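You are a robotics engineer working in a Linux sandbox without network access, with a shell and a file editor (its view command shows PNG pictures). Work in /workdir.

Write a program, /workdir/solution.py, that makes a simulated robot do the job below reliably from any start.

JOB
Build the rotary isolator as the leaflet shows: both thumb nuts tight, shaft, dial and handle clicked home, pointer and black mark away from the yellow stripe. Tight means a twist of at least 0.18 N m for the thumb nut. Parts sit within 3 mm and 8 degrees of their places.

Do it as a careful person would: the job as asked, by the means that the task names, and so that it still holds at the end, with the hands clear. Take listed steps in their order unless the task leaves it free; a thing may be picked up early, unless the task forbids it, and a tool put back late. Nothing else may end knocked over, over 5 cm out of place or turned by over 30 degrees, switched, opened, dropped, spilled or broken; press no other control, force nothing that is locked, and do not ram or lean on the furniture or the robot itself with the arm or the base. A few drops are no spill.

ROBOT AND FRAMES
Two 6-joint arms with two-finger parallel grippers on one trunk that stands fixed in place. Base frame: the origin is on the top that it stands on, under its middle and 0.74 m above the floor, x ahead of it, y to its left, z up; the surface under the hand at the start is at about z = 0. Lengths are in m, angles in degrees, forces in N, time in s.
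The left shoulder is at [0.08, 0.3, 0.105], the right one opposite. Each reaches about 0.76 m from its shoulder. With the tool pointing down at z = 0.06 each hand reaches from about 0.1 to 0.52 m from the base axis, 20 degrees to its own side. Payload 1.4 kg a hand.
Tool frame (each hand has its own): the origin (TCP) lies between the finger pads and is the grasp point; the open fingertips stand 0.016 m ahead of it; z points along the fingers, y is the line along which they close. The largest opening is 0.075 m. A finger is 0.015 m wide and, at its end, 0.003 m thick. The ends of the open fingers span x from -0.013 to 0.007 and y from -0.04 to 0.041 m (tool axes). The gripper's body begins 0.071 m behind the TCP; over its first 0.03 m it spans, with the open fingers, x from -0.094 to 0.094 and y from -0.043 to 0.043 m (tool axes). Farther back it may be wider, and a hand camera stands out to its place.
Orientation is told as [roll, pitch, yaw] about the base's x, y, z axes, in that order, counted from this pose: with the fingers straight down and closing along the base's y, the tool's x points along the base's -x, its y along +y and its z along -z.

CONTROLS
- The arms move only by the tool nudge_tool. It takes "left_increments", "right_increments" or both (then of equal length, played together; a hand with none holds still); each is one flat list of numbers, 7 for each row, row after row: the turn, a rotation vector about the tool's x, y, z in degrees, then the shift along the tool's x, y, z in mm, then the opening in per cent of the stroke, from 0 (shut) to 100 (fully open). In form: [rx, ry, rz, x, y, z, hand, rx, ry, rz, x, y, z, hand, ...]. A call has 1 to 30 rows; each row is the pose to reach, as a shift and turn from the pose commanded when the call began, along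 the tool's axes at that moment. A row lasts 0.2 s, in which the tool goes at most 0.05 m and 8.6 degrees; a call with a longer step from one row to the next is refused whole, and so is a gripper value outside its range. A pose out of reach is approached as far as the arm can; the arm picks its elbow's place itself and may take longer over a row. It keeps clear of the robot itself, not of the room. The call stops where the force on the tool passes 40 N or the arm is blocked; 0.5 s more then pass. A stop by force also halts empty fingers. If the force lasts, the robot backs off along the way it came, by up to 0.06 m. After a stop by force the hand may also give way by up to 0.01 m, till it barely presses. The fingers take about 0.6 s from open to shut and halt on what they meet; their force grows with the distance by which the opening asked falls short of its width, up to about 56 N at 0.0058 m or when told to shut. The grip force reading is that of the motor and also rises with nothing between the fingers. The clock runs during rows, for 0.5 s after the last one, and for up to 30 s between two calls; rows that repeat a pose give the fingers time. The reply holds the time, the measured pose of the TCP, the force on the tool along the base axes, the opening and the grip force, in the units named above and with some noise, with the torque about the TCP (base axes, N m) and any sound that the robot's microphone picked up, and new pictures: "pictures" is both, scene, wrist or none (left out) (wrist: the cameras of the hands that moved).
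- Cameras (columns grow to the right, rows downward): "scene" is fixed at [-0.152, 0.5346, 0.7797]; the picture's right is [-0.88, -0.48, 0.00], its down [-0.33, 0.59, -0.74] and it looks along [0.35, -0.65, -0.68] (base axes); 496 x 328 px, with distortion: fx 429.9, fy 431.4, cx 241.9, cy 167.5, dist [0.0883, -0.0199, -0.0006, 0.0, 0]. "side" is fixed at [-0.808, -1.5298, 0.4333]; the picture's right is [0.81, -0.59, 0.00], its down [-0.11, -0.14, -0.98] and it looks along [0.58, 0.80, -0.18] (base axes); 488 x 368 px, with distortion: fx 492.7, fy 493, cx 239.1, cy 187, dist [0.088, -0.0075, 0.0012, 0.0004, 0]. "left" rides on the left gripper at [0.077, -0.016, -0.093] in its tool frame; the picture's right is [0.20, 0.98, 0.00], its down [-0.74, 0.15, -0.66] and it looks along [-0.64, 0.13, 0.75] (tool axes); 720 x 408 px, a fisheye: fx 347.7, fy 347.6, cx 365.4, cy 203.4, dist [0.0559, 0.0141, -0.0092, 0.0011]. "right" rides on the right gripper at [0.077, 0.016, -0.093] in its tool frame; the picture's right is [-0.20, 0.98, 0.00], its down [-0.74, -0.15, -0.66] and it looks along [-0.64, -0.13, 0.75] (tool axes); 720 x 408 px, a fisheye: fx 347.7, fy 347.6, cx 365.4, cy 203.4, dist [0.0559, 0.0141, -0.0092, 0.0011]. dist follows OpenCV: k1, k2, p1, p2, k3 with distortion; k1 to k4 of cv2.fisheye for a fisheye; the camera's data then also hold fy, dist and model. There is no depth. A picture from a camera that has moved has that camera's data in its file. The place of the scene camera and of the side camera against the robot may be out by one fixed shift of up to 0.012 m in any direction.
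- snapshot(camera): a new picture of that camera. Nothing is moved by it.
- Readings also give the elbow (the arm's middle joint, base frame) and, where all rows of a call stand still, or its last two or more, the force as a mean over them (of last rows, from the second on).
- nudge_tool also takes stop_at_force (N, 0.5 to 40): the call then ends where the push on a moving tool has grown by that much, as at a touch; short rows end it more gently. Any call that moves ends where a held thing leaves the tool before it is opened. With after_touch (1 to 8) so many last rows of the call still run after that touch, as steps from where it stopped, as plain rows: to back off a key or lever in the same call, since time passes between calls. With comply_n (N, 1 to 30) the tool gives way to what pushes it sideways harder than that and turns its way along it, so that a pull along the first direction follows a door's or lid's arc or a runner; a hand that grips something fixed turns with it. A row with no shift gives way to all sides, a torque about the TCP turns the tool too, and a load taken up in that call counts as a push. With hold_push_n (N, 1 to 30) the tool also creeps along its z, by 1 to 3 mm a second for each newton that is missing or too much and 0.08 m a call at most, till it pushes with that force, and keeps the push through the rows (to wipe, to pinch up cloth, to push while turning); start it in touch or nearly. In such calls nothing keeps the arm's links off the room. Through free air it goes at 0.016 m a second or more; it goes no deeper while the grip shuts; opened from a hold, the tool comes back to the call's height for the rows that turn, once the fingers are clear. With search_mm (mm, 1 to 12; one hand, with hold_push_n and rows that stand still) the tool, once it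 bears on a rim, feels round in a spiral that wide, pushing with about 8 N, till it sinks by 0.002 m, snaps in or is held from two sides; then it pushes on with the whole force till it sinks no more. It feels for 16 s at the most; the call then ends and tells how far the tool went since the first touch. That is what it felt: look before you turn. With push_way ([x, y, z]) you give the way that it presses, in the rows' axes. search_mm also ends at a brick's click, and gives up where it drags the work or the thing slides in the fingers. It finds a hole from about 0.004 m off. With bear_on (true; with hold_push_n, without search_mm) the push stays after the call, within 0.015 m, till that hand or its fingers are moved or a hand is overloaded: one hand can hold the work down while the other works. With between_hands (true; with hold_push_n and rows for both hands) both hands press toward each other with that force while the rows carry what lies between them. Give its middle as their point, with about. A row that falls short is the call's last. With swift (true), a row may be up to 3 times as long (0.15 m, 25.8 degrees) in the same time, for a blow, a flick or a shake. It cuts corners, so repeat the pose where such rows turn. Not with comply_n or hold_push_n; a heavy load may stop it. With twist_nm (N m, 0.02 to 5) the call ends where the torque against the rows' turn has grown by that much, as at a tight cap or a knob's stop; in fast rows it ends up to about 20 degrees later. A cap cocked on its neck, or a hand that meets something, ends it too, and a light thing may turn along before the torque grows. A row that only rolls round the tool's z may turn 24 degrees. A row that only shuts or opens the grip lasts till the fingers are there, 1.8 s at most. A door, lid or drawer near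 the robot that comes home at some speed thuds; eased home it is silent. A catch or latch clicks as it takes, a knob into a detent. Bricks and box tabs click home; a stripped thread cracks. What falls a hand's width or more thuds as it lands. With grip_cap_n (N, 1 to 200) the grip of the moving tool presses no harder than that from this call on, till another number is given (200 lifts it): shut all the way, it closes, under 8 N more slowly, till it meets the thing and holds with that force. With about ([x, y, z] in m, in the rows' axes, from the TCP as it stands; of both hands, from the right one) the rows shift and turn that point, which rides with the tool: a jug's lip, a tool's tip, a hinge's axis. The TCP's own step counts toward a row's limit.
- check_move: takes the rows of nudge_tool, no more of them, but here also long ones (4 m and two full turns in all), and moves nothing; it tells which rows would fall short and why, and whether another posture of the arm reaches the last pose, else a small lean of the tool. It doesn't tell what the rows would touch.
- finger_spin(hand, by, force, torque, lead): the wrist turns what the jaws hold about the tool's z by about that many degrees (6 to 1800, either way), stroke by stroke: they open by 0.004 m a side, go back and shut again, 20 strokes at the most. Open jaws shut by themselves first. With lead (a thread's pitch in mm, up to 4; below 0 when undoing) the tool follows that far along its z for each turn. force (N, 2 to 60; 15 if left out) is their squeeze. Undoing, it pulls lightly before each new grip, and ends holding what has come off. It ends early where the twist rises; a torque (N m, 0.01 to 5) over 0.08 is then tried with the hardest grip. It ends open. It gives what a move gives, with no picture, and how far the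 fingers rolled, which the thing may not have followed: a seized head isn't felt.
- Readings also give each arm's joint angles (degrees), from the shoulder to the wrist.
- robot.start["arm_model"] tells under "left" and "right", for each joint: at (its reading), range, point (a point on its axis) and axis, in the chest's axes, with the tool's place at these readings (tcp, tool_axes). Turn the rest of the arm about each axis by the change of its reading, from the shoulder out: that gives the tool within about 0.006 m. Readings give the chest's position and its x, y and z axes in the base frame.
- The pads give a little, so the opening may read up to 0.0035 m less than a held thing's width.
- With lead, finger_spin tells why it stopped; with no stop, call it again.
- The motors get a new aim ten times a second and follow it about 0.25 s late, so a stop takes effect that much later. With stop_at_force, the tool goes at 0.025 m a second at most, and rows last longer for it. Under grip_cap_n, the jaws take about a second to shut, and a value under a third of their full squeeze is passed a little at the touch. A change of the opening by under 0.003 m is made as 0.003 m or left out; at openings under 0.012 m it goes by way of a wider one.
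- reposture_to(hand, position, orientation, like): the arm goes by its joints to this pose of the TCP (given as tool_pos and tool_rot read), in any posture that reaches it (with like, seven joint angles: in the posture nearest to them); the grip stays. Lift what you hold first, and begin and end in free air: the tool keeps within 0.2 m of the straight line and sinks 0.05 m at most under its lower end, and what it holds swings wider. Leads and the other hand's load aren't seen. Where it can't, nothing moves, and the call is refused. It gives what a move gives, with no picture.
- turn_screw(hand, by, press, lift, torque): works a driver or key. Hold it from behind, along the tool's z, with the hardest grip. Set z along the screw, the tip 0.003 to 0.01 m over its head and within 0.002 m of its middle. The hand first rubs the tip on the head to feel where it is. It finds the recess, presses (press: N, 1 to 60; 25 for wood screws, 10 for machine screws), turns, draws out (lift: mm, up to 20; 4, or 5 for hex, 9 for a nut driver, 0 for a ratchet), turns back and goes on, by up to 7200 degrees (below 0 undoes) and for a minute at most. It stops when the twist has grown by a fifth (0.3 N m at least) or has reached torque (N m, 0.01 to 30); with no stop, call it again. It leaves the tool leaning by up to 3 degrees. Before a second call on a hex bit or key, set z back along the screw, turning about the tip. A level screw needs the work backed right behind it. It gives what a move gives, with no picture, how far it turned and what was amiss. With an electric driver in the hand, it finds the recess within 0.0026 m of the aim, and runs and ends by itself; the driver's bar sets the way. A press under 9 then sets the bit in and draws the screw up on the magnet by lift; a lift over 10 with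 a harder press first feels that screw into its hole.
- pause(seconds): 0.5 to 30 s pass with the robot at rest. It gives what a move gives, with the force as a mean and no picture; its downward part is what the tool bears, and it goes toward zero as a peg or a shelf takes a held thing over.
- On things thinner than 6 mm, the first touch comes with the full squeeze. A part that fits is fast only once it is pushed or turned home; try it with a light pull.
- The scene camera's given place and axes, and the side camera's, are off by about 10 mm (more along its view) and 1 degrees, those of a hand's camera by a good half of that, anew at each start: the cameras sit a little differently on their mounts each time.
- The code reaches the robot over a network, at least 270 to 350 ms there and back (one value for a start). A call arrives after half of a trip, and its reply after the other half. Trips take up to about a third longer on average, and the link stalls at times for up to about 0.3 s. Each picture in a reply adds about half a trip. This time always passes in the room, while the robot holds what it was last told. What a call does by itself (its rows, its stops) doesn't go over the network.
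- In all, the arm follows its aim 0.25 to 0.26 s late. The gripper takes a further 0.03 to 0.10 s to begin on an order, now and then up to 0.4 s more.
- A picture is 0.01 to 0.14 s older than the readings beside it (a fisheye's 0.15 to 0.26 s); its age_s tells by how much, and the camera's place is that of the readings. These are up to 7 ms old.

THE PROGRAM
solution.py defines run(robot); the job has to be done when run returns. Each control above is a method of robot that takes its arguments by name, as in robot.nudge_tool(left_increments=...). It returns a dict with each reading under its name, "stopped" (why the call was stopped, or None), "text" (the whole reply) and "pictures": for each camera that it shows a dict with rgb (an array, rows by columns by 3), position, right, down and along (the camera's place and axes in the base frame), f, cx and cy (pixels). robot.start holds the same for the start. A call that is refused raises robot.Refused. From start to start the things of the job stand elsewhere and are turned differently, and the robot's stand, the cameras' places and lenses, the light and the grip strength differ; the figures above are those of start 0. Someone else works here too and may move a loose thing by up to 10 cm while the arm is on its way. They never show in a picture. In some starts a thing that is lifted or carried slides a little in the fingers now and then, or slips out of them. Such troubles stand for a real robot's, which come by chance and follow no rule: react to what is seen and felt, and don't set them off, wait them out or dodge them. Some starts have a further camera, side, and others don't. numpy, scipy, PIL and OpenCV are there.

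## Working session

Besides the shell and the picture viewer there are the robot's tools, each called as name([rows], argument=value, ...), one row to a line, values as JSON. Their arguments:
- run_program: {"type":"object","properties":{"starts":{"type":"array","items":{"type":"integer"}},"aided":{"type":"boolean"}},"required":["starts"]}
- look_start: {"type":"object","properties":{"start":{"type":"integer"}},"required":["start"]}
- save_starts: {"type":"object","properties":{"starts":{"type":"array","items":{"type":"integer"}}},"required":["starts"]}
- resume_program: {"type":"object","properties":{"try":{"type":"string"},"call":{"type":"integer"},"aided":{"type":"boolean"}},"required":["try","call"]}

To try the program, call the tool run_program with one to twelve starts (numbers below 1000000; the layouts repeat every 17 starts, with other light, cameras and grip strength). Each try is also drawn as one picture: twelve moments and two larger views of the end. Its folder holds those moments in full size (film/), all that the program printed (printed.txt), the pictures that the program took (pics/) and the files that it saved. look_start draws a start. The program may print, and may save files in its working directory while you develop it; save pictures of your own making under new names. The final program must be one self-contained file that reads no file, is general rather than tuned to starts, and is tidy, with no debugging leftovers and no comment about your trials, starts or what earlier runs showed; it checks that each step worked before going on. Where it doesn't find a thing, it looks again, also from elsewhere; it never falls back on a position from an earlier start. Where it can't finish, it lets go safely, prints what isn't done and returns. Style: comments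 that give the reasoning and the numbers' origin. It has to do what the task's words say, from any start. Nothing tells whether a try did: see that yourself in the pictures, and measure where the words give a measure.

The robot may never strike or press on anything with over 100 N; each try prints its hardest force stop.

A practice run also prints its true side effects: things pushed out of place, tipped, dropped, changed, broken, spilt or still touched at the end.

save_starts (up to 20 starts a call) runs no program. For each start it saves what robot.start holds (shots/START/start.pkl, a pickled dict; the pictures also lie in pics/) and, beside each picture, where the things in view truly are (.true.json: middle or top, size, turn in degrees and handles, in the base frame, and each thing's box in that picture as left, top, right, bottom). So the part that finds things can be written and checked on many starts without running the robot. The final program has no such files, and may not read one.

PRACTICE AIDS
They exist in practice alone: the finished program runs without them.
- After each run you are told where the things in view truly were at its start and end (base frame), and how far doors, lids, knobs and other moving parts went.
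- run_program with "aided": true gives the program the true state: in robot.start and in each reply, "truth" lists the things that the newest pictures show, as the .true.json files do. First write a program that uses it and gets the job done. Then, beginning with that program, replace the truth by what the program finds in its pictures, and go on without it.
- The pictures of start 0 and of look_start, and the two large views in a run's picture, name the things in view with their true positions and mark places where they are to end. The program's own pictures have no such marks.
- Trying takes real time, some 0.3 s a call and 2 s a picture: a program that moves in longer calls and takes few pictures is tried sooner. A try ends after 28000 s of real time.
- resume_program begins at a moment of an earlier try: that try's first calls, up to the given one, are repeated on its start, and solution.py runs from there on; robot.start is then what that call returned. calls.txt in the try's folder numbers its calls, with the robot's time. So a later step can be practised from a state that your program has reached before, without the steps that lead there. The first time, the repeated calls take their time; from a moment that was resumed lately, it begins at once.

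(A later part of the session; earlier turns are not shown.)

```bash
cd /workdir/dev; cat src/e_world.py
```

```text
# --------------------------------------------------------------------------- what is where

class Belief:
    """A Kalman filter over the arms' errors and the things' poses.  The values stay with their
    owners; a pose is corrected by a twist in its own frame."""

    def __init__(self):
        self.covariance, self.slots = np.zeros((0, 0)), {}

    def add(self, owner, name, spread):
        size = len(self.covariance)
        self.slots[owner, name] = np.arange(size, size + len(spread))
        self.covariance = np.pad(self.covariance, (0, len(spread)))
        self.loosen(owner, name, np.diag(spread ** 2))

    def loosen(self, owner, name, more, keep=1.0):
        """Keep this share of what ties a value down, and add to its uncertainty."""
        slots = self.slots[owner, name]
        self.covariance[slots] *= keep
        self.covariance[:, slots] *= keep
        self.covariance[np.ix_(slots, slots)] += more

    def turn(self, owner, name, by):
        """Tell a pose's uncertainty anew after its frame has been turned."""
        slots, change = self.slots[owner, name], adjoint(invert(by))
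        self.covariance[slots] = change @ self.covariance[slots]
        self.covariance[:, slots] = self.covariance[:, slots] @ change.T

    def rates(self, parts):
        """A measurement's dependence on all values, from its dependence on some."""
        out = np.zeros((6, len(self.covariance)))
        for key, block in parts.items():
            out[:, self.slots[key]] = block
        return out

    def spread_of(self, rates):
        return rates @ self.covariance @ rates.T

    def surprise(self, rates, offset, noise):
        return offset @ np.linalg.solve(self.spread_of(rates) + noise, offset)

    def correct(self, rates, offset, noise):
        gain = np.linalg.solve(self.spread_of(rates) + noise, rates @ self.covariance).T
        self.covariance -= gain @ rates @ self.covariance
        self.covariance = (self.covariance + self.covariance.T) / 2
        change = gain @ offset
        for (owner, name), slots in self.slots.items():
            value = getattr(owner, name)
            if value is not None:
                setattr(owner, name, value + change[slots] if value.ndim == 1 else value @ twist(change[slots]))


class Thing:
    """A part or an obstacle.  Its pose counts from its parent: the table (None), the arm that
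    holds it, or the base that it is built onto.  A thing not found has no pose."""

    def __init__(self, kind, shape, at=None):
        self.kind, self.shape, self.pose = kind, shape, at
        self.parent, self.seen, self.misses, self.tried, self.sought = None, 0, 0, [], False
        self.last = np.zeros(3)                 # where it was before it went missing
        self.taken_from = self.left_at = None   # its pose when it was last picked up, and let go
        self.grade = 1.0                        # of the last fit that was believed
        self.leeway = 0.0                       # by how much a hand may cut its margins to get it
        self.leans = False                      # whether it may rest on another thing

    @property
    def world(self):
        if self.parent is None:
            return self.pose
        return (self.parent.tool if isinstance(self.parent, Arm) else self.parent.world) @ self.pose

    @property
    def roll(self):
        """How far a bridge lies rolled over; less than 12 degrees is an error of sight."""
        angle = np.arctan2(self.pose[2, 1], self.pose[2, 2])
        return angle * (self.kind == "bridge" and abs(angle) > 12 * DEG)

    @property
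    def toppled(self):
        return bool(self.roll) or self.pose[2, 2] < 0.5

    @property
    def handled(self):
        return self.taken_from is not None

    def looks(self, at):
        """The shape to look for, with the thing at this pose."""
        return FALLEN_SHAFT if self.kind == "shaft" and at[2, 2] < 0.5 else self.shape

    @property
    def middle(self):
        return place(self.world, self.shape.middle[None])[0]


def upright_spread(at, mm, degrees):
    """Covariance of a pose whose spreads are told along the world's axes."""
    axes = np.kron(np.eye(2), at[:3, :3].T)
    return axes @ np.diag(spreads(mm, degrees) ** 2) @ axes.T


def match(sight, expected, covariance, start=None):
    """Fit a shape whose pose is only roughly known.  Its outline is first slid over the picture,
    at each size and turn that the covariance allows and that would move it by some pixels."""
    start = expected if start is None else start
    points, pixels, _ = sight.outline(start)
    root = np.linalg.cholesky(covariance)
    moves = np.stack([sight.rates(start, points, pixels, way) @ root for way in np.eye(2)])
    drift = moves.mean(1, keepdims=True)
    _, warps, ways = np.linalg.svd((moves - drift).reshape(-1, 6) / len(pixels) ** 0.5, full_matrices=False)
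    counts = np.minimum(warps[:3] // 1.2, (4, 2, 1))
    reach = 3 + 3 * norm(drift).max()
    tries = []
    for amounts in itertools.product(*(np.arange(-n, n + 1) * 2.4 / (n + 0.5) for n in counts)):
        view = start @ twist(root @ (np.array(amounts) @ ways[:3]))
        was, now = (place(v, sight.shape.points[sight.edges]).mean(0) for v in (start, view))
        tries.append(sight.slide(pose(at=was * norm(now) / norm(was) - now) @ view, reach))
    tries.sort(key=lambda t: -t[0])
    return max((Fit(sight, view, expected, 2 * covariance) for _, view in tries[:2]), key=lambda f: f.merit)


PARTS = ["base", "shaft", "brown deck", "black deck", "grey deck", "end plate", "dial", "handle",
         "cam", "cam", "cam", "bridge", "bridge", "bridge", "nut", "nut"]
# By how much a part may be turned about its upright axis and still be the same.
PERIOD = {"shaft": np.pi, "cam": np.pi, "bridge": np.pi, "end plate": np.pi, "nut": np.pi / 6}
# Turns that leave a part's outline the same, so that only its marks (the shaft: its foot) tell them apart.
LIKE_TURNS = {"base": 2, "brown deck": 2, "black deck": 2, "grey deck": 2, "handle": 2, "dial": 4, "shaft": 4}
# What a search goes by: a part's main paint, the height of that paint and its narrow width.
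PAINT = {"base": ("blue", 6, 90), "shaft": ("white", 5, 20), "brown deck": ("brown", 10, 56),
         "black deck": ("black", 10, 56), "grey deck": ("grey", 10, 56), "end plate": ("white", 6, 56),
         "dial": ("orange", 24, 56), "handle": ("red", 15, 38), "cam": ("white", 8, 19),
         "bridge": ("copper", 6, 10), "nut": ("black", 9, 26)}
GOOD_FIT = 0.55                                 # true fits have a merit of 0.6 to 0.95

CELL = 3.0                                      # the chart of the table
CHART = np.stack(np.meshgrid(np.arange(-200, 800, CELL), np.arange(-850, 700, CELL), [0.0]), -1)[:, :, 0]
FINGER_OUTLINE_OPENING = 70.0
FAR = 30.0                                      # gaps beyond this are not worked out


class World:
    """What the hand cameras have found out about the things, the table and the arms."""

    def __init__(self, robot):
        self.arms = [Arm(robot, "right"), Arm(robot, "left")]
        self.things = [Thing(kind, SHAPES[kind]) for kind in PARTS]
        self.base, self.leaflet, self.surveyed = self.things[0], None, False
        self.fits, self.fits_before = {}, {}    # the things that the last two pictures showed
        self.belief, self.glimpses, self.fences = Belief(), [], np.zeros((0, 3))
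        self.table = np.zeros(CHART.shape[:2], bool)
        for arm in self.arms:
            # Readings are 2 to 6 degrees and some millimetres off, the camera half a degree and
            # some millimetres, most of all along its view.
            self.belief.add(arm, "errors", np.r_[[2.5 * DEG] * 6, 0.004, 0.004, 0.012, 0.012, spreads(8, 1.2)])
            self.belief.add(arm, "mount", spreads((4.5, 4.5, 10), 0.45))
            self.belief.add(arm, "rest", spreads(*self.REST))
        for thing in self.things:
            self.belief.add(thing, "pose", spreads(1, 1))

    REST = (1.1, 0.32)                          # mm and degrees that the error model leaves over

    def put(self, thing, parent, at, mm, degrees):
        """Give a thing a new parent and pose, known this well along the parent's axes."""
        thing.parent, thing.pose, thing.misses, thing.leans = parent, at, 0, False
        self.belief.loosen(thing, "pose", upright_spread(at, mm, degrees), keep=0)

    def put_on_table(self, thing, at, mm, degrees):
        """A part stands flat on the table, and one that has fallen over lies less exactly.  One
        that was dropped among others may lean on them, or lie on top."""
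        perched = place(at, thing.shape.corners)[:, 2].min() > 1
        leans = thing.handled and (perched or self.clearance(thing, at[None])[0] < 3)
        height, tilt = (4 + 8 * perched, 11) if leans else (0.15, 0.1) if at[2, 2] > 0.99 else (1.0, 3.0)
        self.put(thing, None, at, (mm, mm, height), (tilt, tilt, degrees))
        thing.leans = leans

    def keep_above_table(self, thing):
        """A corner that seems to be under the table is taken as a measurement that it is on it."""
        for _ in range(3):
            heights, up = place(thing.pose, thing.shape.corners)[:, 2], thing.pose[2, :3]
            if heights.min() < -0.7:
                rise = np.outer(np.eye(6)[0], np.r_[up, np.cross(thing.shape.corners[heights.argmin()], up)])
                self.belief.correct(self.belief.rates({(thing, "pose"): rise}), -heights.min() * np.eye(6)[0],
                                    0.7 ** 2 * np.eye(6))

    @staticmethod
    def part_gap(poses, shape, other):
        """Gap between a shape at each of these poses in another's frame, and that other."""
        gap = np.full(len(poses), FAR)
        near = other.distance(place(poses, shape.middle[None])[:, 0]) < shape.radius + FAR
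        if near.any():
            gap[near] = np.minimum(other.distance(place(poses[near], shape.hull_points)).min(1),
                                   shape.distance(place(invert(poses[near]), other.hull_points)).min(1))
        return np.minimum(gap, FAR)

    def clearance(self, thing, poses):
        """Gap between a thing at each of these poses and all the others."""
        gaps = [self.part_gap(invert(t.world) @ poses, thing.shape, t.shape) for t in self.found() if t is not thing]
        return np.min(gaps + [np.full(len(poses), FAR)], axis=0)

    def found(self):
        return [t for t in self.things if t.pose is not None and not (t.parent is self.base and self.base.pose is None)]

    def missing(self):
        return [t for t in self.things if t.pose is None]

    # ---- following known things

    def expect(self, arm, thing):
        """A thing's pose in the arm's camera, and how that depends on the filter's values."""
        in_hand = thing.pose if thing.parent is arm else invert(arm.tool) @ thing.world
        view = invert(arm.mount) @ in_hand
        parts = {(thing, "pose"): np.eye(6), (arm, "mount"): -adjoint(invert(view))}
        if thing.parent is not arm:
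            parts[arm, "rest"] = -adjoint(invert(in_hand))
            parts[arm, "errors"] = parts[arm, "rest"] @ arm.sensitivity()
        if thing.parent is self.base:
            parts[self.base, "pose"] = adjoint(invert(thing.pose))
        return view, self.belief.rates(parts)

    def cover(self, arm, but=None, grow=0.4):
        """A test of which points of the camera's frame the fingers or other things hide."""
        camera = arm.tool @ arm.mount
        others = [(t.shape, invert(t.world) @ camera) for t in self.found() if t is not but] + [(FIXTURES, camera)]
        if self.leaflet is not None:
            others.append((LEAFLET, invert(self.leaflet) @ camera))

        def hidden(points):
            out = fingers_hide(arm.mount[:3, 3], place(arm.mount, points), arm.opening, 1.0)
            rays = points / norm(points)[:, None]
            for shape, into in others:
                middle = (shape.middle - into[:3, 3]) @ into[:3, :3]
                near = np.flatnonzero(~out & (middle @ middle - (rays @ middle) ** 2 < (shape.radius + 2) ** 2))
                if len(near):
                    # Ending the sight lines short keeps things that only touch from hiding each other.
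                    ends = points[near] - 4 * grow * rays[near]
                    out[near] = shape.hides(into[:3, 3], place(into, ends), grow)
            return out
        return hidden

    def take_in(self, arm, data):
        """Use a new picture: let the arm's leftover error fade with the way moved, learn the
        camera's mount from the fingers, and correct every known thing in view."""
        picture = Picture(data)
        kept = np.exp(-norm(arm.q - arm.q_looked) / 0.8) * 0.99
        bent = GIVE * max(norm(arm.force - arm.force_looked) - 5, 0)
        arm.rest, arm.q_looked, arm.force_looked = twist(untwist(arm.rest) * kept), arm.q, arm.force
        self.belief.loosen(arm, "rest", np.diag(spreads(bent, bent / 3) ** 2))
        self.belief.loosen(arm, "rest", np.diag(spreads(*self.REST) ** 2) * (1 - kept ** 2), kept)
        if arm.finger_fits < 2 and arm.opening > FINGER_OUTLINE_OPENING:
            self.find_mount(arm, picture)
        if arm.held is not None:
            self.allow_for_slide(arm, picture)
        self.fits, self.fits_before = {}, self.fits
        for thing in sorted(self.found(), key=lambda t: (t.parent is not arm, -t.shape.radius)):
            if thing.parent is arm or not isinstance(thing.parent, Arm):
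                self.follow(arm, picture, thing)
        arm.sure_looks += any(thing is not arm.held for thing in self.fits)
        return picture

    def find_mount(self, arm, picture):
        """Fit the fingers' outline, from every distance that the camera could be at."""
        view = invert(arm.mount)
        rates = self.belief.rates({(arm, "mount"): -adjoint(arm.mount)})
        sight = Sight(picture, FingerOutline(arm.opening), view, lambda p: np.zeros(len(p), bool))
        doubt = self.belief.spread_of(rates)
        if arm.finger_fits:
            fit = match(sight, view, doubt)
        else:
            tries = sorted((sight.slide(shift(z=z) @ view, 80) for z in range(-40, 41, 2)), key=lambda t: -t[0])
            fit = max((Fit(sight, start, view, 2 * doubt) for _, start in tries[:3]), key=lambda f: f.merit)
        self.log("fingers", arm.side, fit)
        if fit.edge_merit > 0.5:
            self.belief.correct(rates, fit.offset, fit.noise)
            arm.finger_fits += 1

    def measure(self, arm, picture, thing):
        """Fit a thing about where the picture should show it.  Returns the fit and whether a bad
        one would tell that the thing is gone; no fit if too little of the thing is in view."""
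        view, rates = self.expect(arm, thing)
        middle = place(view, thing.shape.middle[None])[0]
        if norm(middle) > 520 or middle[2] < 0:
            return None, False
        sight = Sight(picture, thing.looks(thing.world), view, self.cover(arm, thing))
< truncated lines 285-336 >
...in states])
        (_, thing.pose, self.belief.covariance), thing.misses = max(states, key=lambda s: s[0]), misses

    def allow_for_roll(self, arm, picture, thing):
        """A bridge that fell may lie on a side, and one let go on its slot's rim may lean there.
        Its rivets tell; where they don't show, it has rolled away from the camera.  Returns
        whether it is found to lie otherwise than was thought."""
        was, roll, in_slot = thing.pose, thing.roll, thing.parent is self.base
        stand = thing.left_at if in_slot else shift(*thing.middle[:2], yaw=yaw_of(was))

        def state(bonus):
            fit, merit = self.measure(arm, picture, thing)[0], 0.0
            if fit and fit.merit:
                strayed = norm((fit.view - fit.expected)[:3, 3])
                merit = fit.grade + 0.5 * (fit.mark_merit if fit.sight.shows_marks else 0.55) - (strayed / 12) ** 2
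            return bonus + merit, thing.pose, self.belief.covariance.copy()

        # A true fit comes to 1.2 or more with the rivets in view, and to about 1.05 without.
        states = [state(bonus=0.08)]
        for angle in np.arange(-90, 91, 15 if in_slot else 90) * DEG if states[0][0] < 1.25 else ():
            if not (roll and 5 * DEG < abs(angle - roll) < 35 * DEG):       # too alike to be told apart
                self.put(thing, thing.parent, stand @ rolled(angle), (1.3, 1.3, 0.4), (0.1, 0.1, 2))
                states.append(state(bonus=-0.04 * abs(angle)))
        self.log("rolls", None, None, [s[0] for s in states])
        _, thing.pose, self.belief.covariance = max(states[:1] + [s for s in states if s[0] > 0.9], key=lambda s: s[0])
        if thing.pose is not was:
            self.follow(arm, picture, thing)
        return abs(thing.roll - roll) > 12 * DEG

    @staticmethod
    def better_turn(thing, fit):
        """The turn of a loose part, if any, at which its marks fit clearly better."""
        count = LIKE_TURNS.get(thing.kind, 1)
        if thing.parent is not None or count == 1 or fit.edge_merit < 0.45:
            return 0
        merits, plain = [], thing.kind == "shaft"
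        for k in range(count):
            view = fit.view @ shift(yaw=k * 2 * np.pi / count)
            sight = Sight(fit.sight.picture, fit.sight.shape, view, fit.sight.hidden)
            edges, _, marks = sight.merits(view, np.zeros((1, 2), int))
            merits.append(edges[0] + marks[0] if sight.shows_marks or plain else np.nan)
        if np.isnan(merits[0]) or np.nanmax(merits) < merits[0] + (0.06 if plain else 0.2):
            return 0
        return np.nanargmax(merits) * 2 * np.pi / count

    def refind(self, arm, picture, thing, mm, degrees):
        """Try a thing that a picture did not confirm once more, as if it had shifted this far."""
        if thing not in self.fits:
            before = self.belief.covariance.copy()
            self.belief.loosen(thing, "pose", upright_spread(thing.pose, mm, degrees))
            self.follow(arm, picture, thing)
            if thing not in self.fits:
                self.belief.covariance = before
        return thing in self.fits

    # ---- finding things

    def charted(self, arm, camera, z=0.0):
        """Pixels of the chart's cells at this height, and which of them the camera has in view."""
        points = place(invert(camera), CHART + [0, 0, z])
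        pixels, reach = arm.lens.project(points), norm(points)
        return pixels, arm.lens.shows(pixels) & (reach < 650) & (camera[2, 3] > 0.42 * reach)

    def finger_mask(self, arm):
        mask = np.zeros(arm.lens.size[::-1], np.uint8)
        for corners, side in itertools.product(FINGER.corner_sets, (1, -1)):
            points = place(invert(arm.mount), (corners + [0, arm.opening / 2, 0]) * [1, side, 1])
            cv2.fillConvexPoly(mask, cv2.convexHull(arm.lens.project(points).astype(np.int32)), 1)
        return cv2.dilate(mask, np.ones((13, 13)))

    def leads(self, arm, picture, thing):
        """Places on the table where a patch of a thing's paint lies, ringed by bare table.  Near
        where the thing was dropped any patch will do, and it may lie on whatever is in line with it."""
        kind, eye = thing.kind, (arm.tool @ arm.mount)[:3, 3]
        paint, height, width = PAINT[kind]
        pixels, shown = self.charted(arm, arm.tool @ arm.mount, height)
        shown &= sample(self.finger_mask(arm), pixels, cv2.INTER_NEAREST) == 0
        likeness = picture.likeness(paint)
        if kind == "base":
            likeness = np.maximum(likeness, 0.6 * picture.likeness("black"))
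        patch = cv2.GaussianBlur(sample(likeness.astype(np.float32), pixels) * shown, (0, 0), 0.33 * width / CELL)
        bare = np.where(shown, sample(picture.table.astype(np.float32), pixels), np.float32(0.5))
        size = np.ptp(SHAPES[kind].corners[:, :2], axis=0).max() / CELL
        ring = cv2.GaussianBlur(bare, (0, 0), size)
        shown &= norm(CHART - eye) < 520

        def peaks(merit):
            rows, columns = np.nonzero((merit == cv2.dilate(merit, np.ones((int(size),) * 2))) & (merit > 0.2) & shown)
            return CHART[rows, columns][np.argsort(-merit[rows, columns])]

        spots = peaks(patch * np.minimum(ring / 0.55, 1) ** 2)
        spots = list(spots[self.vacant(spots)][:6])
        more = peaks(patch) if thing.handled else np.zeros((0, 3))
        more = more[(norm((more - thing.last)[:, :2]) < 200) & self.unclaimed(eye, more + height * UP, kind)]
        for spot, z in itertools.product(more[:5], (0, 16, 34, 52, 70)):
            spot = spot + (eye - height * UP - spot) * z / (eye[2] - height)
            below = min((t.shape.distance(place(invert(t.world), spot[None]))[0] for t in self.found()), default=FAR)
            if -12 < below < 10 if z else all(norm(spot - other) > 7 for other in spots):
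                spots.append(spot)
        return spots

    def unclaimed(self, eye, points, kind, also=()):
        """Which points are not in line with something known that has this kind's paint."""
        known = [(t.shape, t.world) for t in self.found() if PAINT[t.kind][0] == PAINT[kind][0] or t in also]
        known += [(FIXTURES, pose())] + [(LEAFLET, self.leaflet)] * (self.leaflet is not None)
        ends = eye + (points - eye) * eye[2] / (eye[2] - points[:, 2:])
        return ~np.any([shape.hides(place(invert(at), eye[None])[0], place(invert(at), ends), 1.0)
                        for shape, at in known], axis=0)

    def vacant(self, spots):
        """Which spots on the table nothing known stands on."""
        known = [(t.shape, t.world) for t in self.found() if not isinstance(t.parent, Arm)]
        known += [(FIXTURES, pose())] + [(LEAFLET, self.leaflet)] * (self.leaflet is not None)
        return np.all([shape.distance(place(invert(at), spots + 3 * UP)) > 6 for shape, at in known], axis=0)

    @staticmethod
    def credit(fit, leans):
        """How likely a fit is a part, above 1 for a true one.  Bare table has to show round its
        outline, as it doesn't round a piece of another part or a drawing on the leaflet; a part
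        that leans on others has to fit the better."""
        if fit.edge_merit < 0.5 or fit.body_merit < 0.42:
            return 0.0
        picture, back = fit.sight.picture, invert(fit.view)
        _, pixels, normals = fit.sight.outline(fit.view)
        beside = np.vstack([pixels + 3.5 * normals, pixels - 3.5 * normals])
        beside = beside[~fit.sight.shape.hides(back[:3, 3], place(back, 2000 * picture.lens.rays(beside)))]
        bare = sample(picture.table.astype(np.float32), beside[None]).mean() if len(beside) else 0.0
        return fit.merit + 0.5 * np.clip(bare, 0.72 * leans, 0.85) - 0.25 * max(0.9 - fit.sight.share, 0)

    @staticmethod
    def shows_bar(picture, view):
        """Whether something lies all along a fallen shaft, whose steel has no colour of its own."""
        pixels = picture.lens.project(place(view, np.outer(np.arange(10, 90, 2), UP)))
        return sample(picture.table.astype(np.float32), pixels[None]).mean() < 0.2

    def try_at(self, arm, picture, thing, spot):
        """Fits of a thing that is about at the spot, at any turn, and once things have been
        handled in any stance.  Yields each fit with its pose, and whether that leans on something."""
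        into, hidden = invert(arm.tool @ arm.mount), self.cover(arm, thing)
        step = 12 if thing.shape.radius > 35 else 15
        reach = (6 + 0.3 * thing.shape.radius) * arm.lens.focal[0] / norm(place(into, spot[None])[0])
        stances = [(pose(), np.arange(0, PERIOD.get(thing.kind, 2 * np.pi) / DEG - 1, step))]
        if self.surveyed and not spot[2]:
            stances += [(at, range(0, 360, 6 if thing.kind == "shaft" else 15)) for at in STANCES.get(thing.kind, ())]
        tries = []
        for stance, yaws in stances:
            slid = []
            for at in (shift(*spot, yaw * DEG) @ stance for yaw in yaws):
                sight = Sight(picture, thing.looks(at), into @ at, hidden, most=200)
                if sight.share > 0.6 and len(sight.edges) > 20:
                    slid.append((*sight.slide(into @ at, reach), at))
            tries += sorted(slid, key=lambda t: -t[0])[:2 if tries else 3]
        tries.sort(key=lambda t: -t[0])
        for merit, view, at in tries[:5]:
            if merit > max(0.3, tries[0][0] - 0.12):
                foot, eye = (invert(into) @ view)[:3, 3], invert(into)[:3, 3]
                at[:2, 3] = (foot - (foot - eye) * (foot[2] - at[2, 3]) / (foot[2] - eye[2]))[:2]
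                self.put_on_table(thing, at, 4 + 8 * bool(spot[2]), 7)
                view, rates = self.expect(arm, thing)
                thing.pose, sight = None, Sight(picture, thing.looks(at), view, hidden)
                if len(sight.edges) > 20:
                    # The lead came from this very picture, so only size and tilt are in doubt.
                    sure, ray = self.belief.spread_of(rates), view[:3, :3].T @ view[:3, 3] / norm(view[:3, 3])
                    across = np.c_[np.cross(ray, np.eye(3)), np.zeros((3, 3))]
                    sure -= sure @ across.T @ np.linalg.solve(across @ sure @ across.T + 16 * np.eye(3), across @ sure)
                    fit = match(sight, view, sure)
                    if fit.merit and (sight.shape is not FALLEN_SHAFT or self.shows_bar(picture, fit.view)):
                        yield fit, at, thing.leans

    def search(self, arm, picture):
        """Look in a picture for the things that are missing.  Where several kinds or stances would
        fit one spot, the likeliest takes it."""
        finds, taken, eye = [], [], (arm.tool @ arm.mount)[:3, 3]
        for kind, thing in {t.kind: t for t in self.missing()}.items():
            for spot in self.leads(arm, picture, thing):
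                for fit, at, leans in self.try_at(arm, picture, thing, spot):
                    # What is built onto the base hides some of it.  Any dark patch looks much like
                    # a nut on its rim, so odd stances are doubted far from where a part went missing.
                    allowance = 0.15 * any(t.parent is thing for t in self.things)
                    allowance -= 0.1 * (kind != "shaft" and at[2, 2] < 0.5 and norm((at[:3, 3] - thing.last)[:2]) > 150)
                    finds.append((self.credit(fit, leans) + allowance, thing, fit, at, leans))
                    self.log("new " + kind, arm.side, fit, finds[-1][0], at[2, 2], leans, spot=spot)
        for credit, sought, fit, at, leans in sorted(finds, key=lambda find: -find[0]):
            thing = next((t for t in [sought] + self.missing() if t.kind == sought.kind and t.pose is None), None)
            middle = place(at, sought.shape.middle[None])
            free = self.unclaimed(eye, middle, sought.kind, taken) if leans else self.vacant(at[None, :3, 3] * [1, 1, 0])
            if credit > 1 and thing is not None and free[0]:
                self.put_on_table(thing, at, 60, 30)
                view, rates = self.expect(arm, thing)
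                self.belief.correct(rates, untwist(invert(view) @ fit.expected @ twist(fit.offset)), fit.noise)
                self.fits[thing], thing.seen, thing.sought = fit, 1, False
                taken.append(thing)
                if norm(thing.pose[:3, 3] - thing.last) > 15:
                    thing.tried = []

    def glimpse(self, arm, picture, anew=True):
        """Chart a picture's bare table; while the calibration is young, all earlier ones anew."""
        clear = self.finger_mask(arm) == 0
        self.glimpses.append((arm, arm.q, (clear * (1 + picture.table)).astype(np.uint8)))
        if anew:
            self.table, self.viewed = np.zeros((2,) + CHART.shape[:2], bool)
        for arm, q, mask in self.glimpses[0 if anew else -1:]:
            pixels, shown = self.charted(arm, arm.tool_at(q) @ invert(arm.rest) @ arm.mount)
            state = sample(mask, pixels, cv2.INTER_NEAREST) * shown
            self.viewed |= state > 0
            self.table |= cv2.morphologyEx((state == 2).astype(np.uint8), cv2.MORPH_OPEN, np.ones((9, 9))) > 0
        # The table is convex.  Beyond its edges walls and cupboards may rise, so the edges are
        # fences, except those behind the robot.  The arms have room where they stand, seen or not.
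        stands = [oval(width, sides=8) + at[:2] for a in self.arms
                  for at, width in ((a.shoulder, 300), (a.home_tool[:3, 3], 120))]
        hull = ConvexHull(np.vstack([CHART[self.table][:, :2]] + stands))
        self.fences = hull.equations[hull.equations[:, 0] > -0.35]
        self.on_table = (CHART[::2, ::2, :2] @ hull.equations[:, :2].T + hull.equations[:, 2]).max(2) < -15

    def find_leaflet(self):
        """The leaflet is a 420 mm front edge with bare table before it and none behind."""
        covered = (self.viewed & ~self.table)[::2, ::2] & self.on_table
        chart = covered.astype(np.float32) - self.table[::2, ::2]
        x, y = np.meshgrid(*[np.arange(-45, 46) * 2 * CELL] * 2)
        best = (0.0,)
        for yaw in np.arange(-180, 180, 2) * DEG:
            u, v = x * np.cos(yaw) + y * np.sin(yaw), y * np.cos(yaw) - x * np.sin(yaw)
            behind = (np.abs(u) < 210) & (v > 0) & (v < 70)
            before = (np.abs(u) < 250) & (v < 0) & (v > -40)
            beside = (np.abs(u) > 210) & (np.abs(u) < 260) & (v > 0) & (v < 25)
            template = (behind / behind.sum() - (before | beside) / (before | beside).sum()).astype(np.float32)
            merit = cv2.filter2D(chart, -1, template, borderType=cv2.BORDER_CONSTANT)
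            row, column = np.unravel_index(merit.argmax(), merit.shape)
            best = max(best, (merit[row, column], *CHART[2 * row, 2 * column, :2], yaw))
        self.log("leaflet", None, None, best)
        if best[0] > 1.1:                       # 2 is a perfect match, and 1 one side of it
            self.leaflet = shift(best[1], best[2], yaw=best[3])

    def log(self, *a, **k):
        pass
```

```bash
cd /workdir/dev; sed -n 283,340p src/e_world.py; cat src/b_shapes.py
```

```text
            return None, False
        sight = Sight(picture, thing.looks(thing.world), view, self.cover(arm, thing))
        if len(sight.edges) < 25 or sight.share < (0.2 if thing.parent or thing is self.base else 0.55 - 0.15 * thing.leans):
            return None, False
        doubt = self.belief.spread_of(rates) + np.diag(spreads(0.2, 0.3) ** 2)
        return match(sight, view, doubt), sight.share > 0.6 and np.trace(doubt[:3, :3]) < 12 ** 2

    def follow(self, arm, picture, thing, may_shift=True):
        """Correct a thing's pose, and the arm's errors, by what the picture shows of it."""
        fit, telling = self.measure(arm, picture, thing)
        if fit is None:
            return
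        turn = self.better_turn(thing, fit)
        if turn:
            thing.pose = thing.pose @ shift(yaw=turn)
            self.belief.turn(thing, "pose", shift(yaw=turn))
        view, rates = self.expect(arm, thing)
        if turn:
            fit = Fit(fit.sight, fit.view @ shift(yaw=turn), view, 2 * self.belief.spread_of(rates))
        surprise = self.belief.surprise(rates, fit.offset, fit.noise) if fit.merit else np.inf
        self.log(thing.kind, arm.side, fit, surprise, fit.sight.share if fit.merit else 0)
        # In shadow, edges and marks are fainter.  That is allowed for with a part that is known to
        # be there: one in the fingers or on the base, or one that the picture before showed.
        good = fit.merit > GOOD_FIT + 0.06 and fit.edge_merit > 0.45
        if thing.parent or thing in self.fits_before and not good:
            good = fit.grade > GOOD_FIT and fit.edge_merit > 0.4
        if good and surprise < 45:
            self.belief.correct(rates, fit.offset, fit.noise)
            self.fits[thing], thing.misses, thing.grade = fit, 0, fit.grade
            thing.seen += 1
            if thing.leans:
                self.keep_above_table(thing)
        elif good and thing is arm.held and may_shift:      # it has crept in the fingers
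            self.belief.loosen(thing, "pose", np.diag(spreads(1.5, 1.5) ** 2))
            self.follow(arm, picture, thing, may_shift=False)
        elif telling or thing is arm.held:
            thing.misses += 1

    def allow_for_slide(self, arm, picture):
        """A held part that fits worse than before may have slid down between the pads and
        swivelled.  If it fits clearly better so, it is expected there from now on."""
        thing, was, misses = arm.held, arm.held.pose, arm.held.misses

        def state(bonus=0.0):
            fit = self.measure(arm, picture, thing)[0]
            return bonus + (fit.grade if fit else 0), thing.pose, self.belief.covariance.copy()

        # A bridge has so few edges that some wrong pose nearly always fits them a little better.
        states = [state(bonus=0.1 if thing.kind == "bridge" else 0.05)]
        if states[0][0] < max(thing.grade - 0.04, GOOD_FIT + 0.07):
            for slide in np.arange(0, min(thing.shape.top, 45), 9):
                self.put(thing, arm, pose(at=-slide * arm.tool[2, :3] * [1, 0, 1]) @ was, (3, 0.5, 3.5), (1.5, 8, 3))
                states.append(state())
            self.log("slides", None, None, [s[0] for s in states])
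        (_, thing.pose, self.belief.covariance), thing.misses = max(states, key=lambda s: s[0]), misses

    def allow_for_roll(self, arm, picture, thing):
        """A bridge that fell may lie on a side, and one let go on its slot's rim may lean there.


# --------------------------------------------------------------------------- shapes

class Solids:
    """A union of convex solids, each the hull of its corners."""

    def __init__(self, corner_sets):
        self.corner_sets = [np.asarray(c, float) for c in corner_sets]
        planes = [np.unique(ConvexHull(c).equations.round(6), axis=0) for c in self.corner_sets]
        self.first = np.cumsum([0] + [len(p) for p in planes[:-1]])
        self.normals, self.offsets = np.vstack(planes)[:, :3], np.vstack(planes)[:, 3]
        self.corners = np.vstack(self.corner_sets)
        self.middle = (self.corners.min(0) + self.corners.max(0)) / 2
        self.radius = norm(self.corners - self.middle).max()

    def distance(self, points):
        """Distance to the nearest solid, below 0 inside; near edges it errs on the small side."""
        above = (points @ self.normals.T + self.offsets).astype(np.float32)
        return np.maximum.reduceat(above, self.first, axis=-1).min(-1)

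    def hides(self, eye, points, grow=-0.1):
        """Whether the line from the eye to each point runs through a solid."""
        rate = (points - eye) @ self.normals.T
        rate[rate == 0] = 1e-12
        cut = (grow - self.offsets - self.normals @ eye) / rate
        enters = np.maximum.reduceat(np.where(rate < 0, cut, 0), self.first, axis=1)
        leaves = np.minimum.reduceat(np.where(rate > 0, cut, 1), self.first, axis=1)
        return ((enters < leaves) & (enters < 1) & (leaves > 0)).any(1)


def rect(width, depth, x=0.0, y=0.0):
    return np.array([[-width, -depth], [width, -depth], [width, depth], [-width, depth]]) / 2 + [x, y]


def oval(width, depth=None, x=0.0, y=0.0, sides=16):
    a = np.arange(sides) * 2 * np.pi / sides
    return np.c_[np.cos(a) * width / 2 + x, np.sin(a) * (depth or width) / 2 + y]


def raised(outline, *heights):
    return np.vstack([np.c_[outline, np.full(len(outline), z)] for z in heights])


def outward(outline):
    side = np.roll(outline, -1, 0) - outline
    return np.c_[side[:, 1], -side[:, 0], np.zeros(len(side))] / norm(side)[:, None]


def inset(outline, points):
    """How far each point lies inside a convex outline, seen from above."""
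    normals = outward(outline)[:, :2]
    return ((normals * outline).sum(1) - points[:, :2] @ normals.T).min(1)


def along(a, b, step):
    n = max(1, int(norm(b - a) / step + 0.437))
    return a + (np.arange(n)[:, None] + 0.5) / n * (b - a)


class Shape(Solids):
    """A part as upright prisms (outline, foot, top, colour) with flat marks (outline, height,
    colour) on their upper faces; a mark without colour is a hole.  It is sampled into edge
    points, which a pose is fitted to, and into coloured skin points, which tell parts apart."""

    def __init__(self, prisms, marks=(), step=2.5, holes_below=()):
        super().__init__([raised(outline, foot, top) for outline, foot, top, _ in prisms])
        self.sample_edges(prisms, marks, holes_below, step)
        self.sample_skin(prisms, marks, holes_below, step)
        _, one_per_cell = np.unique((self.points / 4).round(), axis=0, return_index=True)
        self.hull_points = self.points[one_per_cell]
        self.top = self.corners[:, 2].max()
        wider = (self.corners[:, None, :2] + oval(16, sides=8)).reshape(-1, 2)
        wider = wider[ConvexHull(wider).vertices]
        self.ring = raised(np.vstack([along(a, b, 4) for a, b in zip(wider, np.roll(wider, 1, 0))]), 0)

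    def sample_edges(self, prisms, marks, holes_below, step):
        lines = []                                  # from, to, the normals of the two faces
        for outline, foot, top, _ in prisms:
            low, high, normals = raised(outline, foot), raised(outline, top), outward(outline)
            for i in range(len(outline)):
                lines += [(high[i - 1], high[i], UP, normals[i - 1]),
                          (low[i - 1], low[i], -UP, normals[i - 1]),
                          (low[i], high[i], normals[i - 1], normals[i])]
        for outline, z, side in [m[:2] + (UP,) for m in marks] + [h + (-UP,) for h in holes_below]:
            ring = raised(outline, z)
            lines += [(ring[i - 1], ring[i], side, side) for i in range(len(ring))]
        rows = [(p, (b - a) / norm(b - a), n1, n2) for a, b, n1, n2 in lines for p in along(a, b, step)]
        points, ways, n1, n2 = map(np.array, zip(*rows))
        # An edge of a prism is none of the part where a neighbour covers it or carries its face on.
        one, other, both = (self.distance(points + 0.1 * v) < 0 for v in (n1 - n2, n2 - n1, n1 + n2))
        keep = ~((one != other) & ~both | one & other & both) | (n1 == n2).all(1)
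        self.points, self.ways, self.faces = points[keep], ways[keep], (n1[keep], n2[keep])
        self.rounded = ((n1 * n2).sum(1) > 0.8)[keep] & (np.abs(self.ways[:, 2]) > 0.5)

    def sample_skin(self, prisms, marks, holes_below, step):
        def fill(outline, z, pitch, margin):
            low, high = outline.min(0), outline.max(0)
            xs, ys = (along(low[k:k + 1], high[k:k + 1], pitch)[:, 0] for k in (0, 1))
            grid = raised(np.array(list(itertools.product(xs, ys))), z)
            return grid[inset(outline, grid) > margin]

        patches = []                                # points, normal, colour, whether it is a mark
        for outline, foot, top, colour in prisms:
            patches += [(fill(outline, top, 2 * step, 0.7), UP, colour, False),
                        (fill(outline, foot, 2 * step, 0.7), -UP, colour, False)]
            heights = along(np.array([foot]), np.array([top]), 2 * step)[:, 0]
            for i, normal in enumerate(outward(outline)):
                side = along(outline[i], outline[(i + 1) % len(outline)], 2 * step)
                patches.append((raised(side, *heights), normal, colour, False))
        rows = []
        for points, normal, colour, _ in patches:
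            bare = self.distance(points + 0.1 * normal) > 0
            for outline, z, *_ in list(marks) + list(holes_below):
                bare &= (np.abs(points[:, 2] - z) > 1) | (inset(outline, points) < -0.7)
            rows += [(p, normal, colour, False) for p in points[bare]]
        for outline, z, colour in marks:
            if colour:
                pitch = max(1.5, np.ptp(outline, axis=0).prod() ** 0.5 / 4)
                rows += [(p, UP, colour, True) for p in fill(outline, z, pitch, 0.6)]
        self.skin, self.skin_normals, self.skin_colours, self.marked = map(np.array, zip(*rows))

    def edges_seen_from(self, eye):
        """Edge points in view; the seams of a rounded side count only as its outline."""
        one, other = (((eye - self.points) * n).sum(1) > 0 for n in self.faces)
        index = np.flatnonzero(np.where(self.rounded, one != other, one | other))
        return index[~self.hides(eye, self.points[index])]

    def skin_seen_from(self, eye):
        sight = eye - self.skin
        index = np.flatnonzero((sight * self.skin_normals).sum(1) > 0.3 * norm(sight))
        return index[~self.hides(eye, self.skin[index])]


# Each part's origin is the middle of its foot; its -y side faces the yellow stripe when it is
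# built in.  The sizes were measured in close pictures of the parts.
STUD_X, STUD_TOP, BLOCK_TOP = 38.0, 83.0, 16.0
DECK_HEIGHT, DECK_FLOOR, SLOT_Y, RIM, BRIDGE_SIDE = 16.0, 4.0, -20.0, 3.0, 9.0


def rolled(angle):
    """Pose of a bridge that has rolled about its length, against one upright on the same floor."""
    half = BRIDGE_SIDE / 2
    return shift(z=half * (abs(np.cos(angle)) + abs(np.sin(angle)))) @ pose((angle, 0, 0)) @ shift(z=-half)


def fallen_shaft(quarter):
    """Pose of the shaft lying along +x, on its tip and the long or (turned a quarter) short edge of its foot."""
    half = 13 if quarter else 10
    return shift(z=half) @ pose((0, np.pi / 2 + (half - 3.8) / 87.6, 0)) @ shift(yaw=(1 - quarter) * np.pi / 2)


def frame_walls(width, depth, wall, y, foot, top, colour):
    return ([(rect(width, wall, 0, y + s * (depth - wall) / 2), foot, top, colour) for s in (-1, 1)]
            + [(rect(wall, depth - 2 * wall, s * (width - wall) / 2, y), foot, top, colour) for s in (-1, 1)])


def deck_shape(colour):
    blocks = [(rect(19, 56, s * 37.5), DECK_FLOOR, DECK_HEIGHT, colour) for s in (-1, 1)]
    holes = [oval(7.1, x=-STUD_X), oval(7.1, x=STUD_X), oval(12)]
    return Shape([(rect(94, 56), 0, DECK_FLOOR, colour)] + blocks
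                 + frame_walls(40, 13.5, 1.5, SLOT_Y, DECK_FLOOR, DECK_FLOOR + RIM, colour),
                 [(holes[0], DECK_HEIGHT, None), (holes[1], DECK_HEIGHT, None), (holes[2], DECK_FLOOR, None)]
                 + [(rect(7, 9, s * 24.5, SLOT_Y), DECK_FLOOR, "copper") for s in (-1, 1)],
                 holes_below=[(h, 0) for h in holes])


def plate_shape():
    holes = [oval(6.9, x=-STUD_X), oval(6.9, x=STUD_X), oval(11.8)]
    ribs = [(rect(44, 4, 0, s * 26), 5, 13, "white") for s in (-1, 1)]
    return Shape([(rect(94, 56), 0, 5, "white")] + ribs + frame_walls(30, 30, 2.5, 0, 5, 9.7, "white"),
                 [(h, 5, None) for h in holes], holes_below=[(h, 0) for h in holes])


SHAPES = {
    "base": Shape([(rect(140, 90), 0, 6, "blue"), (rect(94, 56), 6, BLOCK_TOP, "black")]
                  + [(oval(5.4, x=s * STUD_X), BLOCK_TOP, STUD_TOP, "steel") for s in (-1, 1)],
                  [(rect(26.8, 20.8), BLOCK_TOP, "black"), (rect(95, 10, 0, -37.2), 6, "yellow")], step=3),
    "shaft": Shape([(rect(26, 20), 0, 6, "white"), (rect(7.6, 7.6), 6, 93.6, "steel")], step=2),
    "brown deck": deck_shape("brown"),
    "black deck": deck_shape("black"),
    "grey deck": deck_shape("grey"),
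    "cam": Shape([(oval(19, 26, sides=28), 0, 11, "white")],
                 [(rect(8.4, 8.4), 11, None)] + [(rect(4, 5, 0, s * 9.4), 11, "red") for s in (-1, 1)],
                 step=1.3, holes_below=[(rect(8.4, 8.4), 0)]),
    # A bridge's rounded edges make it look half a millimetre narrower than it is.
    "bridge": Shape([(rect(36, BRIDGE_SIDE - 0.5), 0, BRIDGE_SIDE, "copper")],
                    [(oval(6, x=s * 13.4, sides=10), BRIDGE_SIDE + 0.9, "rivet") for s in (-1, 1)], step=1.3),
    "end plate": plate_shape(),
    "nut": Shape([(oval(26, sides=12), 3, 13, "black"), (oval(12, sides=12), 0, 3, "brass")],
                 [(oval(6.5), 13, None)], step=1.3),
    "dial": Shape([(rect(56, 56), 15.5, 24, "orange"), (rect(24, 24), 0, 15.5, "orange")],
                  [(oval(12), 24, None), (rect(8, 8, 0, 24), 24, "ink")], step=2),
    "handle": Shape([(oval(38, sides=32), 0, 12, "red"),
                     (np.array([[-6, -19], [6, -19], [6, 11.5], [0, 19.5], [-6, 11.5]]), 12, 29, "red")],
                    [(np.array([[-3.8, 4], [3.8, 4], [0, 18]]), 29, "white")], step=1.5),
}
# The faces of a fallen shaft's foot may lie in such deep shade that their white doesn't show.
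FALLEN_SHAFT = Shape([(rect(26, 20), 0, 6, "any"), (rect(7.6, 7.6), 6, 93.6, "steel")], step=2)


def grounded(shape, at):
    """This pose, raised or lowered till the shape touches the table."""
    return shift(z=-place(at, shape.corners)[:, 2].min()) @ at


def tipped(kind, angle, turn=0):
    """Pose of a part that is turned about its axis and then tipped toward +x, in degrees."""
    shape = SHAPES[kind]
    return grounded(shape, pose((0, angle * DEG, 0)) @ shift(yaw=turn * DEG) @ pose(at=-shape.middle))


# How else a dropped part can rest: on its rim, upside down, or on two edges, whose places give the angle.
STANCES = {"nut": [tipped("nut", 90, 15), tipped("nut", 180)], "cam": [tipped("cam", 90), tipped("cam", 180)],
           "dial": [tipped("dial", 44)],
           "handle": [tipped("handle", 127.4)] + [tipped("handle", 90, turn) for turn in range(0, 180, 45)],
           # A search may have been led to the shaft's foot or to its middle.
           "shaft": [shift(-x) @ fallen_shaft(quarter) for x in (3, 50) for quarter in (0, 1)]}

# The gripper in the tool's frame, from the robot's description and pictures of the hand.  A
# finger is a wedge that widens to -x and thickens outward; its y counts from its pad.
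TIP_Z = 16.0
STROKE = 75.0
FINGER_SECTIONS = [raised(np.array([[back, pad], [front, pad], [front, outer], [back, outer]]), z)
                   for z, back, front, pad, outer in ((TIP_Z + 0.5, -7, 5.5, 0, 3), (-11, -30.5, 6, 0, 8),
                                                      (-35, -53, 6.3, 1, 18), (-50, -74, 6.5, 1.5, 24),
                                                      (-58, -94, 6.5, 1.5, 25), (-71, -94, 6.5, 1.5, 25))]
FINGER = Solids([np.vstack(pair) for pair in zip(FINGER_SECTIONS, FINGER_SECTIONS[1:])])
HAND_BODY = Solids([raised(rect(102, 86, -43), -101, -71),          # rails
                    raised(rect(80, 76, -43), -200, -101),          # motor
                    raised(rect(80, 40, 35), -135, -105),           # the camera's bracket
                    raised(rect(36, 68, 84), -122, -84)])           # the camera, of either hand


def wire(solids, step):
    """Points on the edges of four-sided solids."""
    pairs = [(i, (i + 1) % 4 + 4 * (i // 4)) for i in range(8)] + [(i, i + 4) for i in range(4)]
    return np.vstack([solids.corners] + [along(c[i], c[j], step) for c in solids.corner_sets
                                         for i, j in pairs if norm(c[i] - c[j]) > step])


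FINGER_POINTS, BODY_POINTS = np.unique(wire(FINGER, 11), axis=0), wire(HAND_BODY, 30)
# The robot's own fixtures: the camera pole at the origin, and each arm's plate and column.
FIXTURES = Solids([np.vstack([raised(oval(105, sides=8), 0, 60), raised(oval(70, x=-110, sides=8), 450)])]
                  + [raised(outline + [60, y], foot, top) for y in (-300, 300) for outline, foot, top in
                     ((rect(72, 200), 0, 5), (oval(80, sides=8), 0, 70), (oval(104, sides=8), 70, 135))])
# The leaflet is an A-frame 420 wide, 194 deep and 263 high; its top lies 160 behind its front edge.
# It is charted by its foot, so its top, which a hand passes closest, gets 20 mm more all round.
LEAFLET = Solids([[(s * x, y, z) for s in (-1, 1)
                   for x, y, z in ((210, 0, 0), (210, 194, 0), (230, 194, 283), (230, 155, 283))]])


def hand_points(opening):
    finger = FINGER_POINTS + [0, opening / 2, 0]
    return np.vstack([finger, finger * [1, -1, 1], BODY_POINTS])


def hand_distance(points, opening):
    """Distance of points (tool frame) from the gripper."""
    folded = points.copy()
    folded[..., 1] = np.abs(points[..., 1]) - opening / 2
    return np.minimum(FINGER.distance(folded), HAND_BODY.distance(points))


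def fingers_hide(eye, points, opening, grow):
    """Whether a finger stands between the eye and each point (tool frame)."""
    root = [0, opening / 2, 0]
    return np.any([FINGER.hides(eye * side - root, points * side - root, grow)
                   for side in ([1, 1, 1], [1, -1, 1])], axis=0)
```

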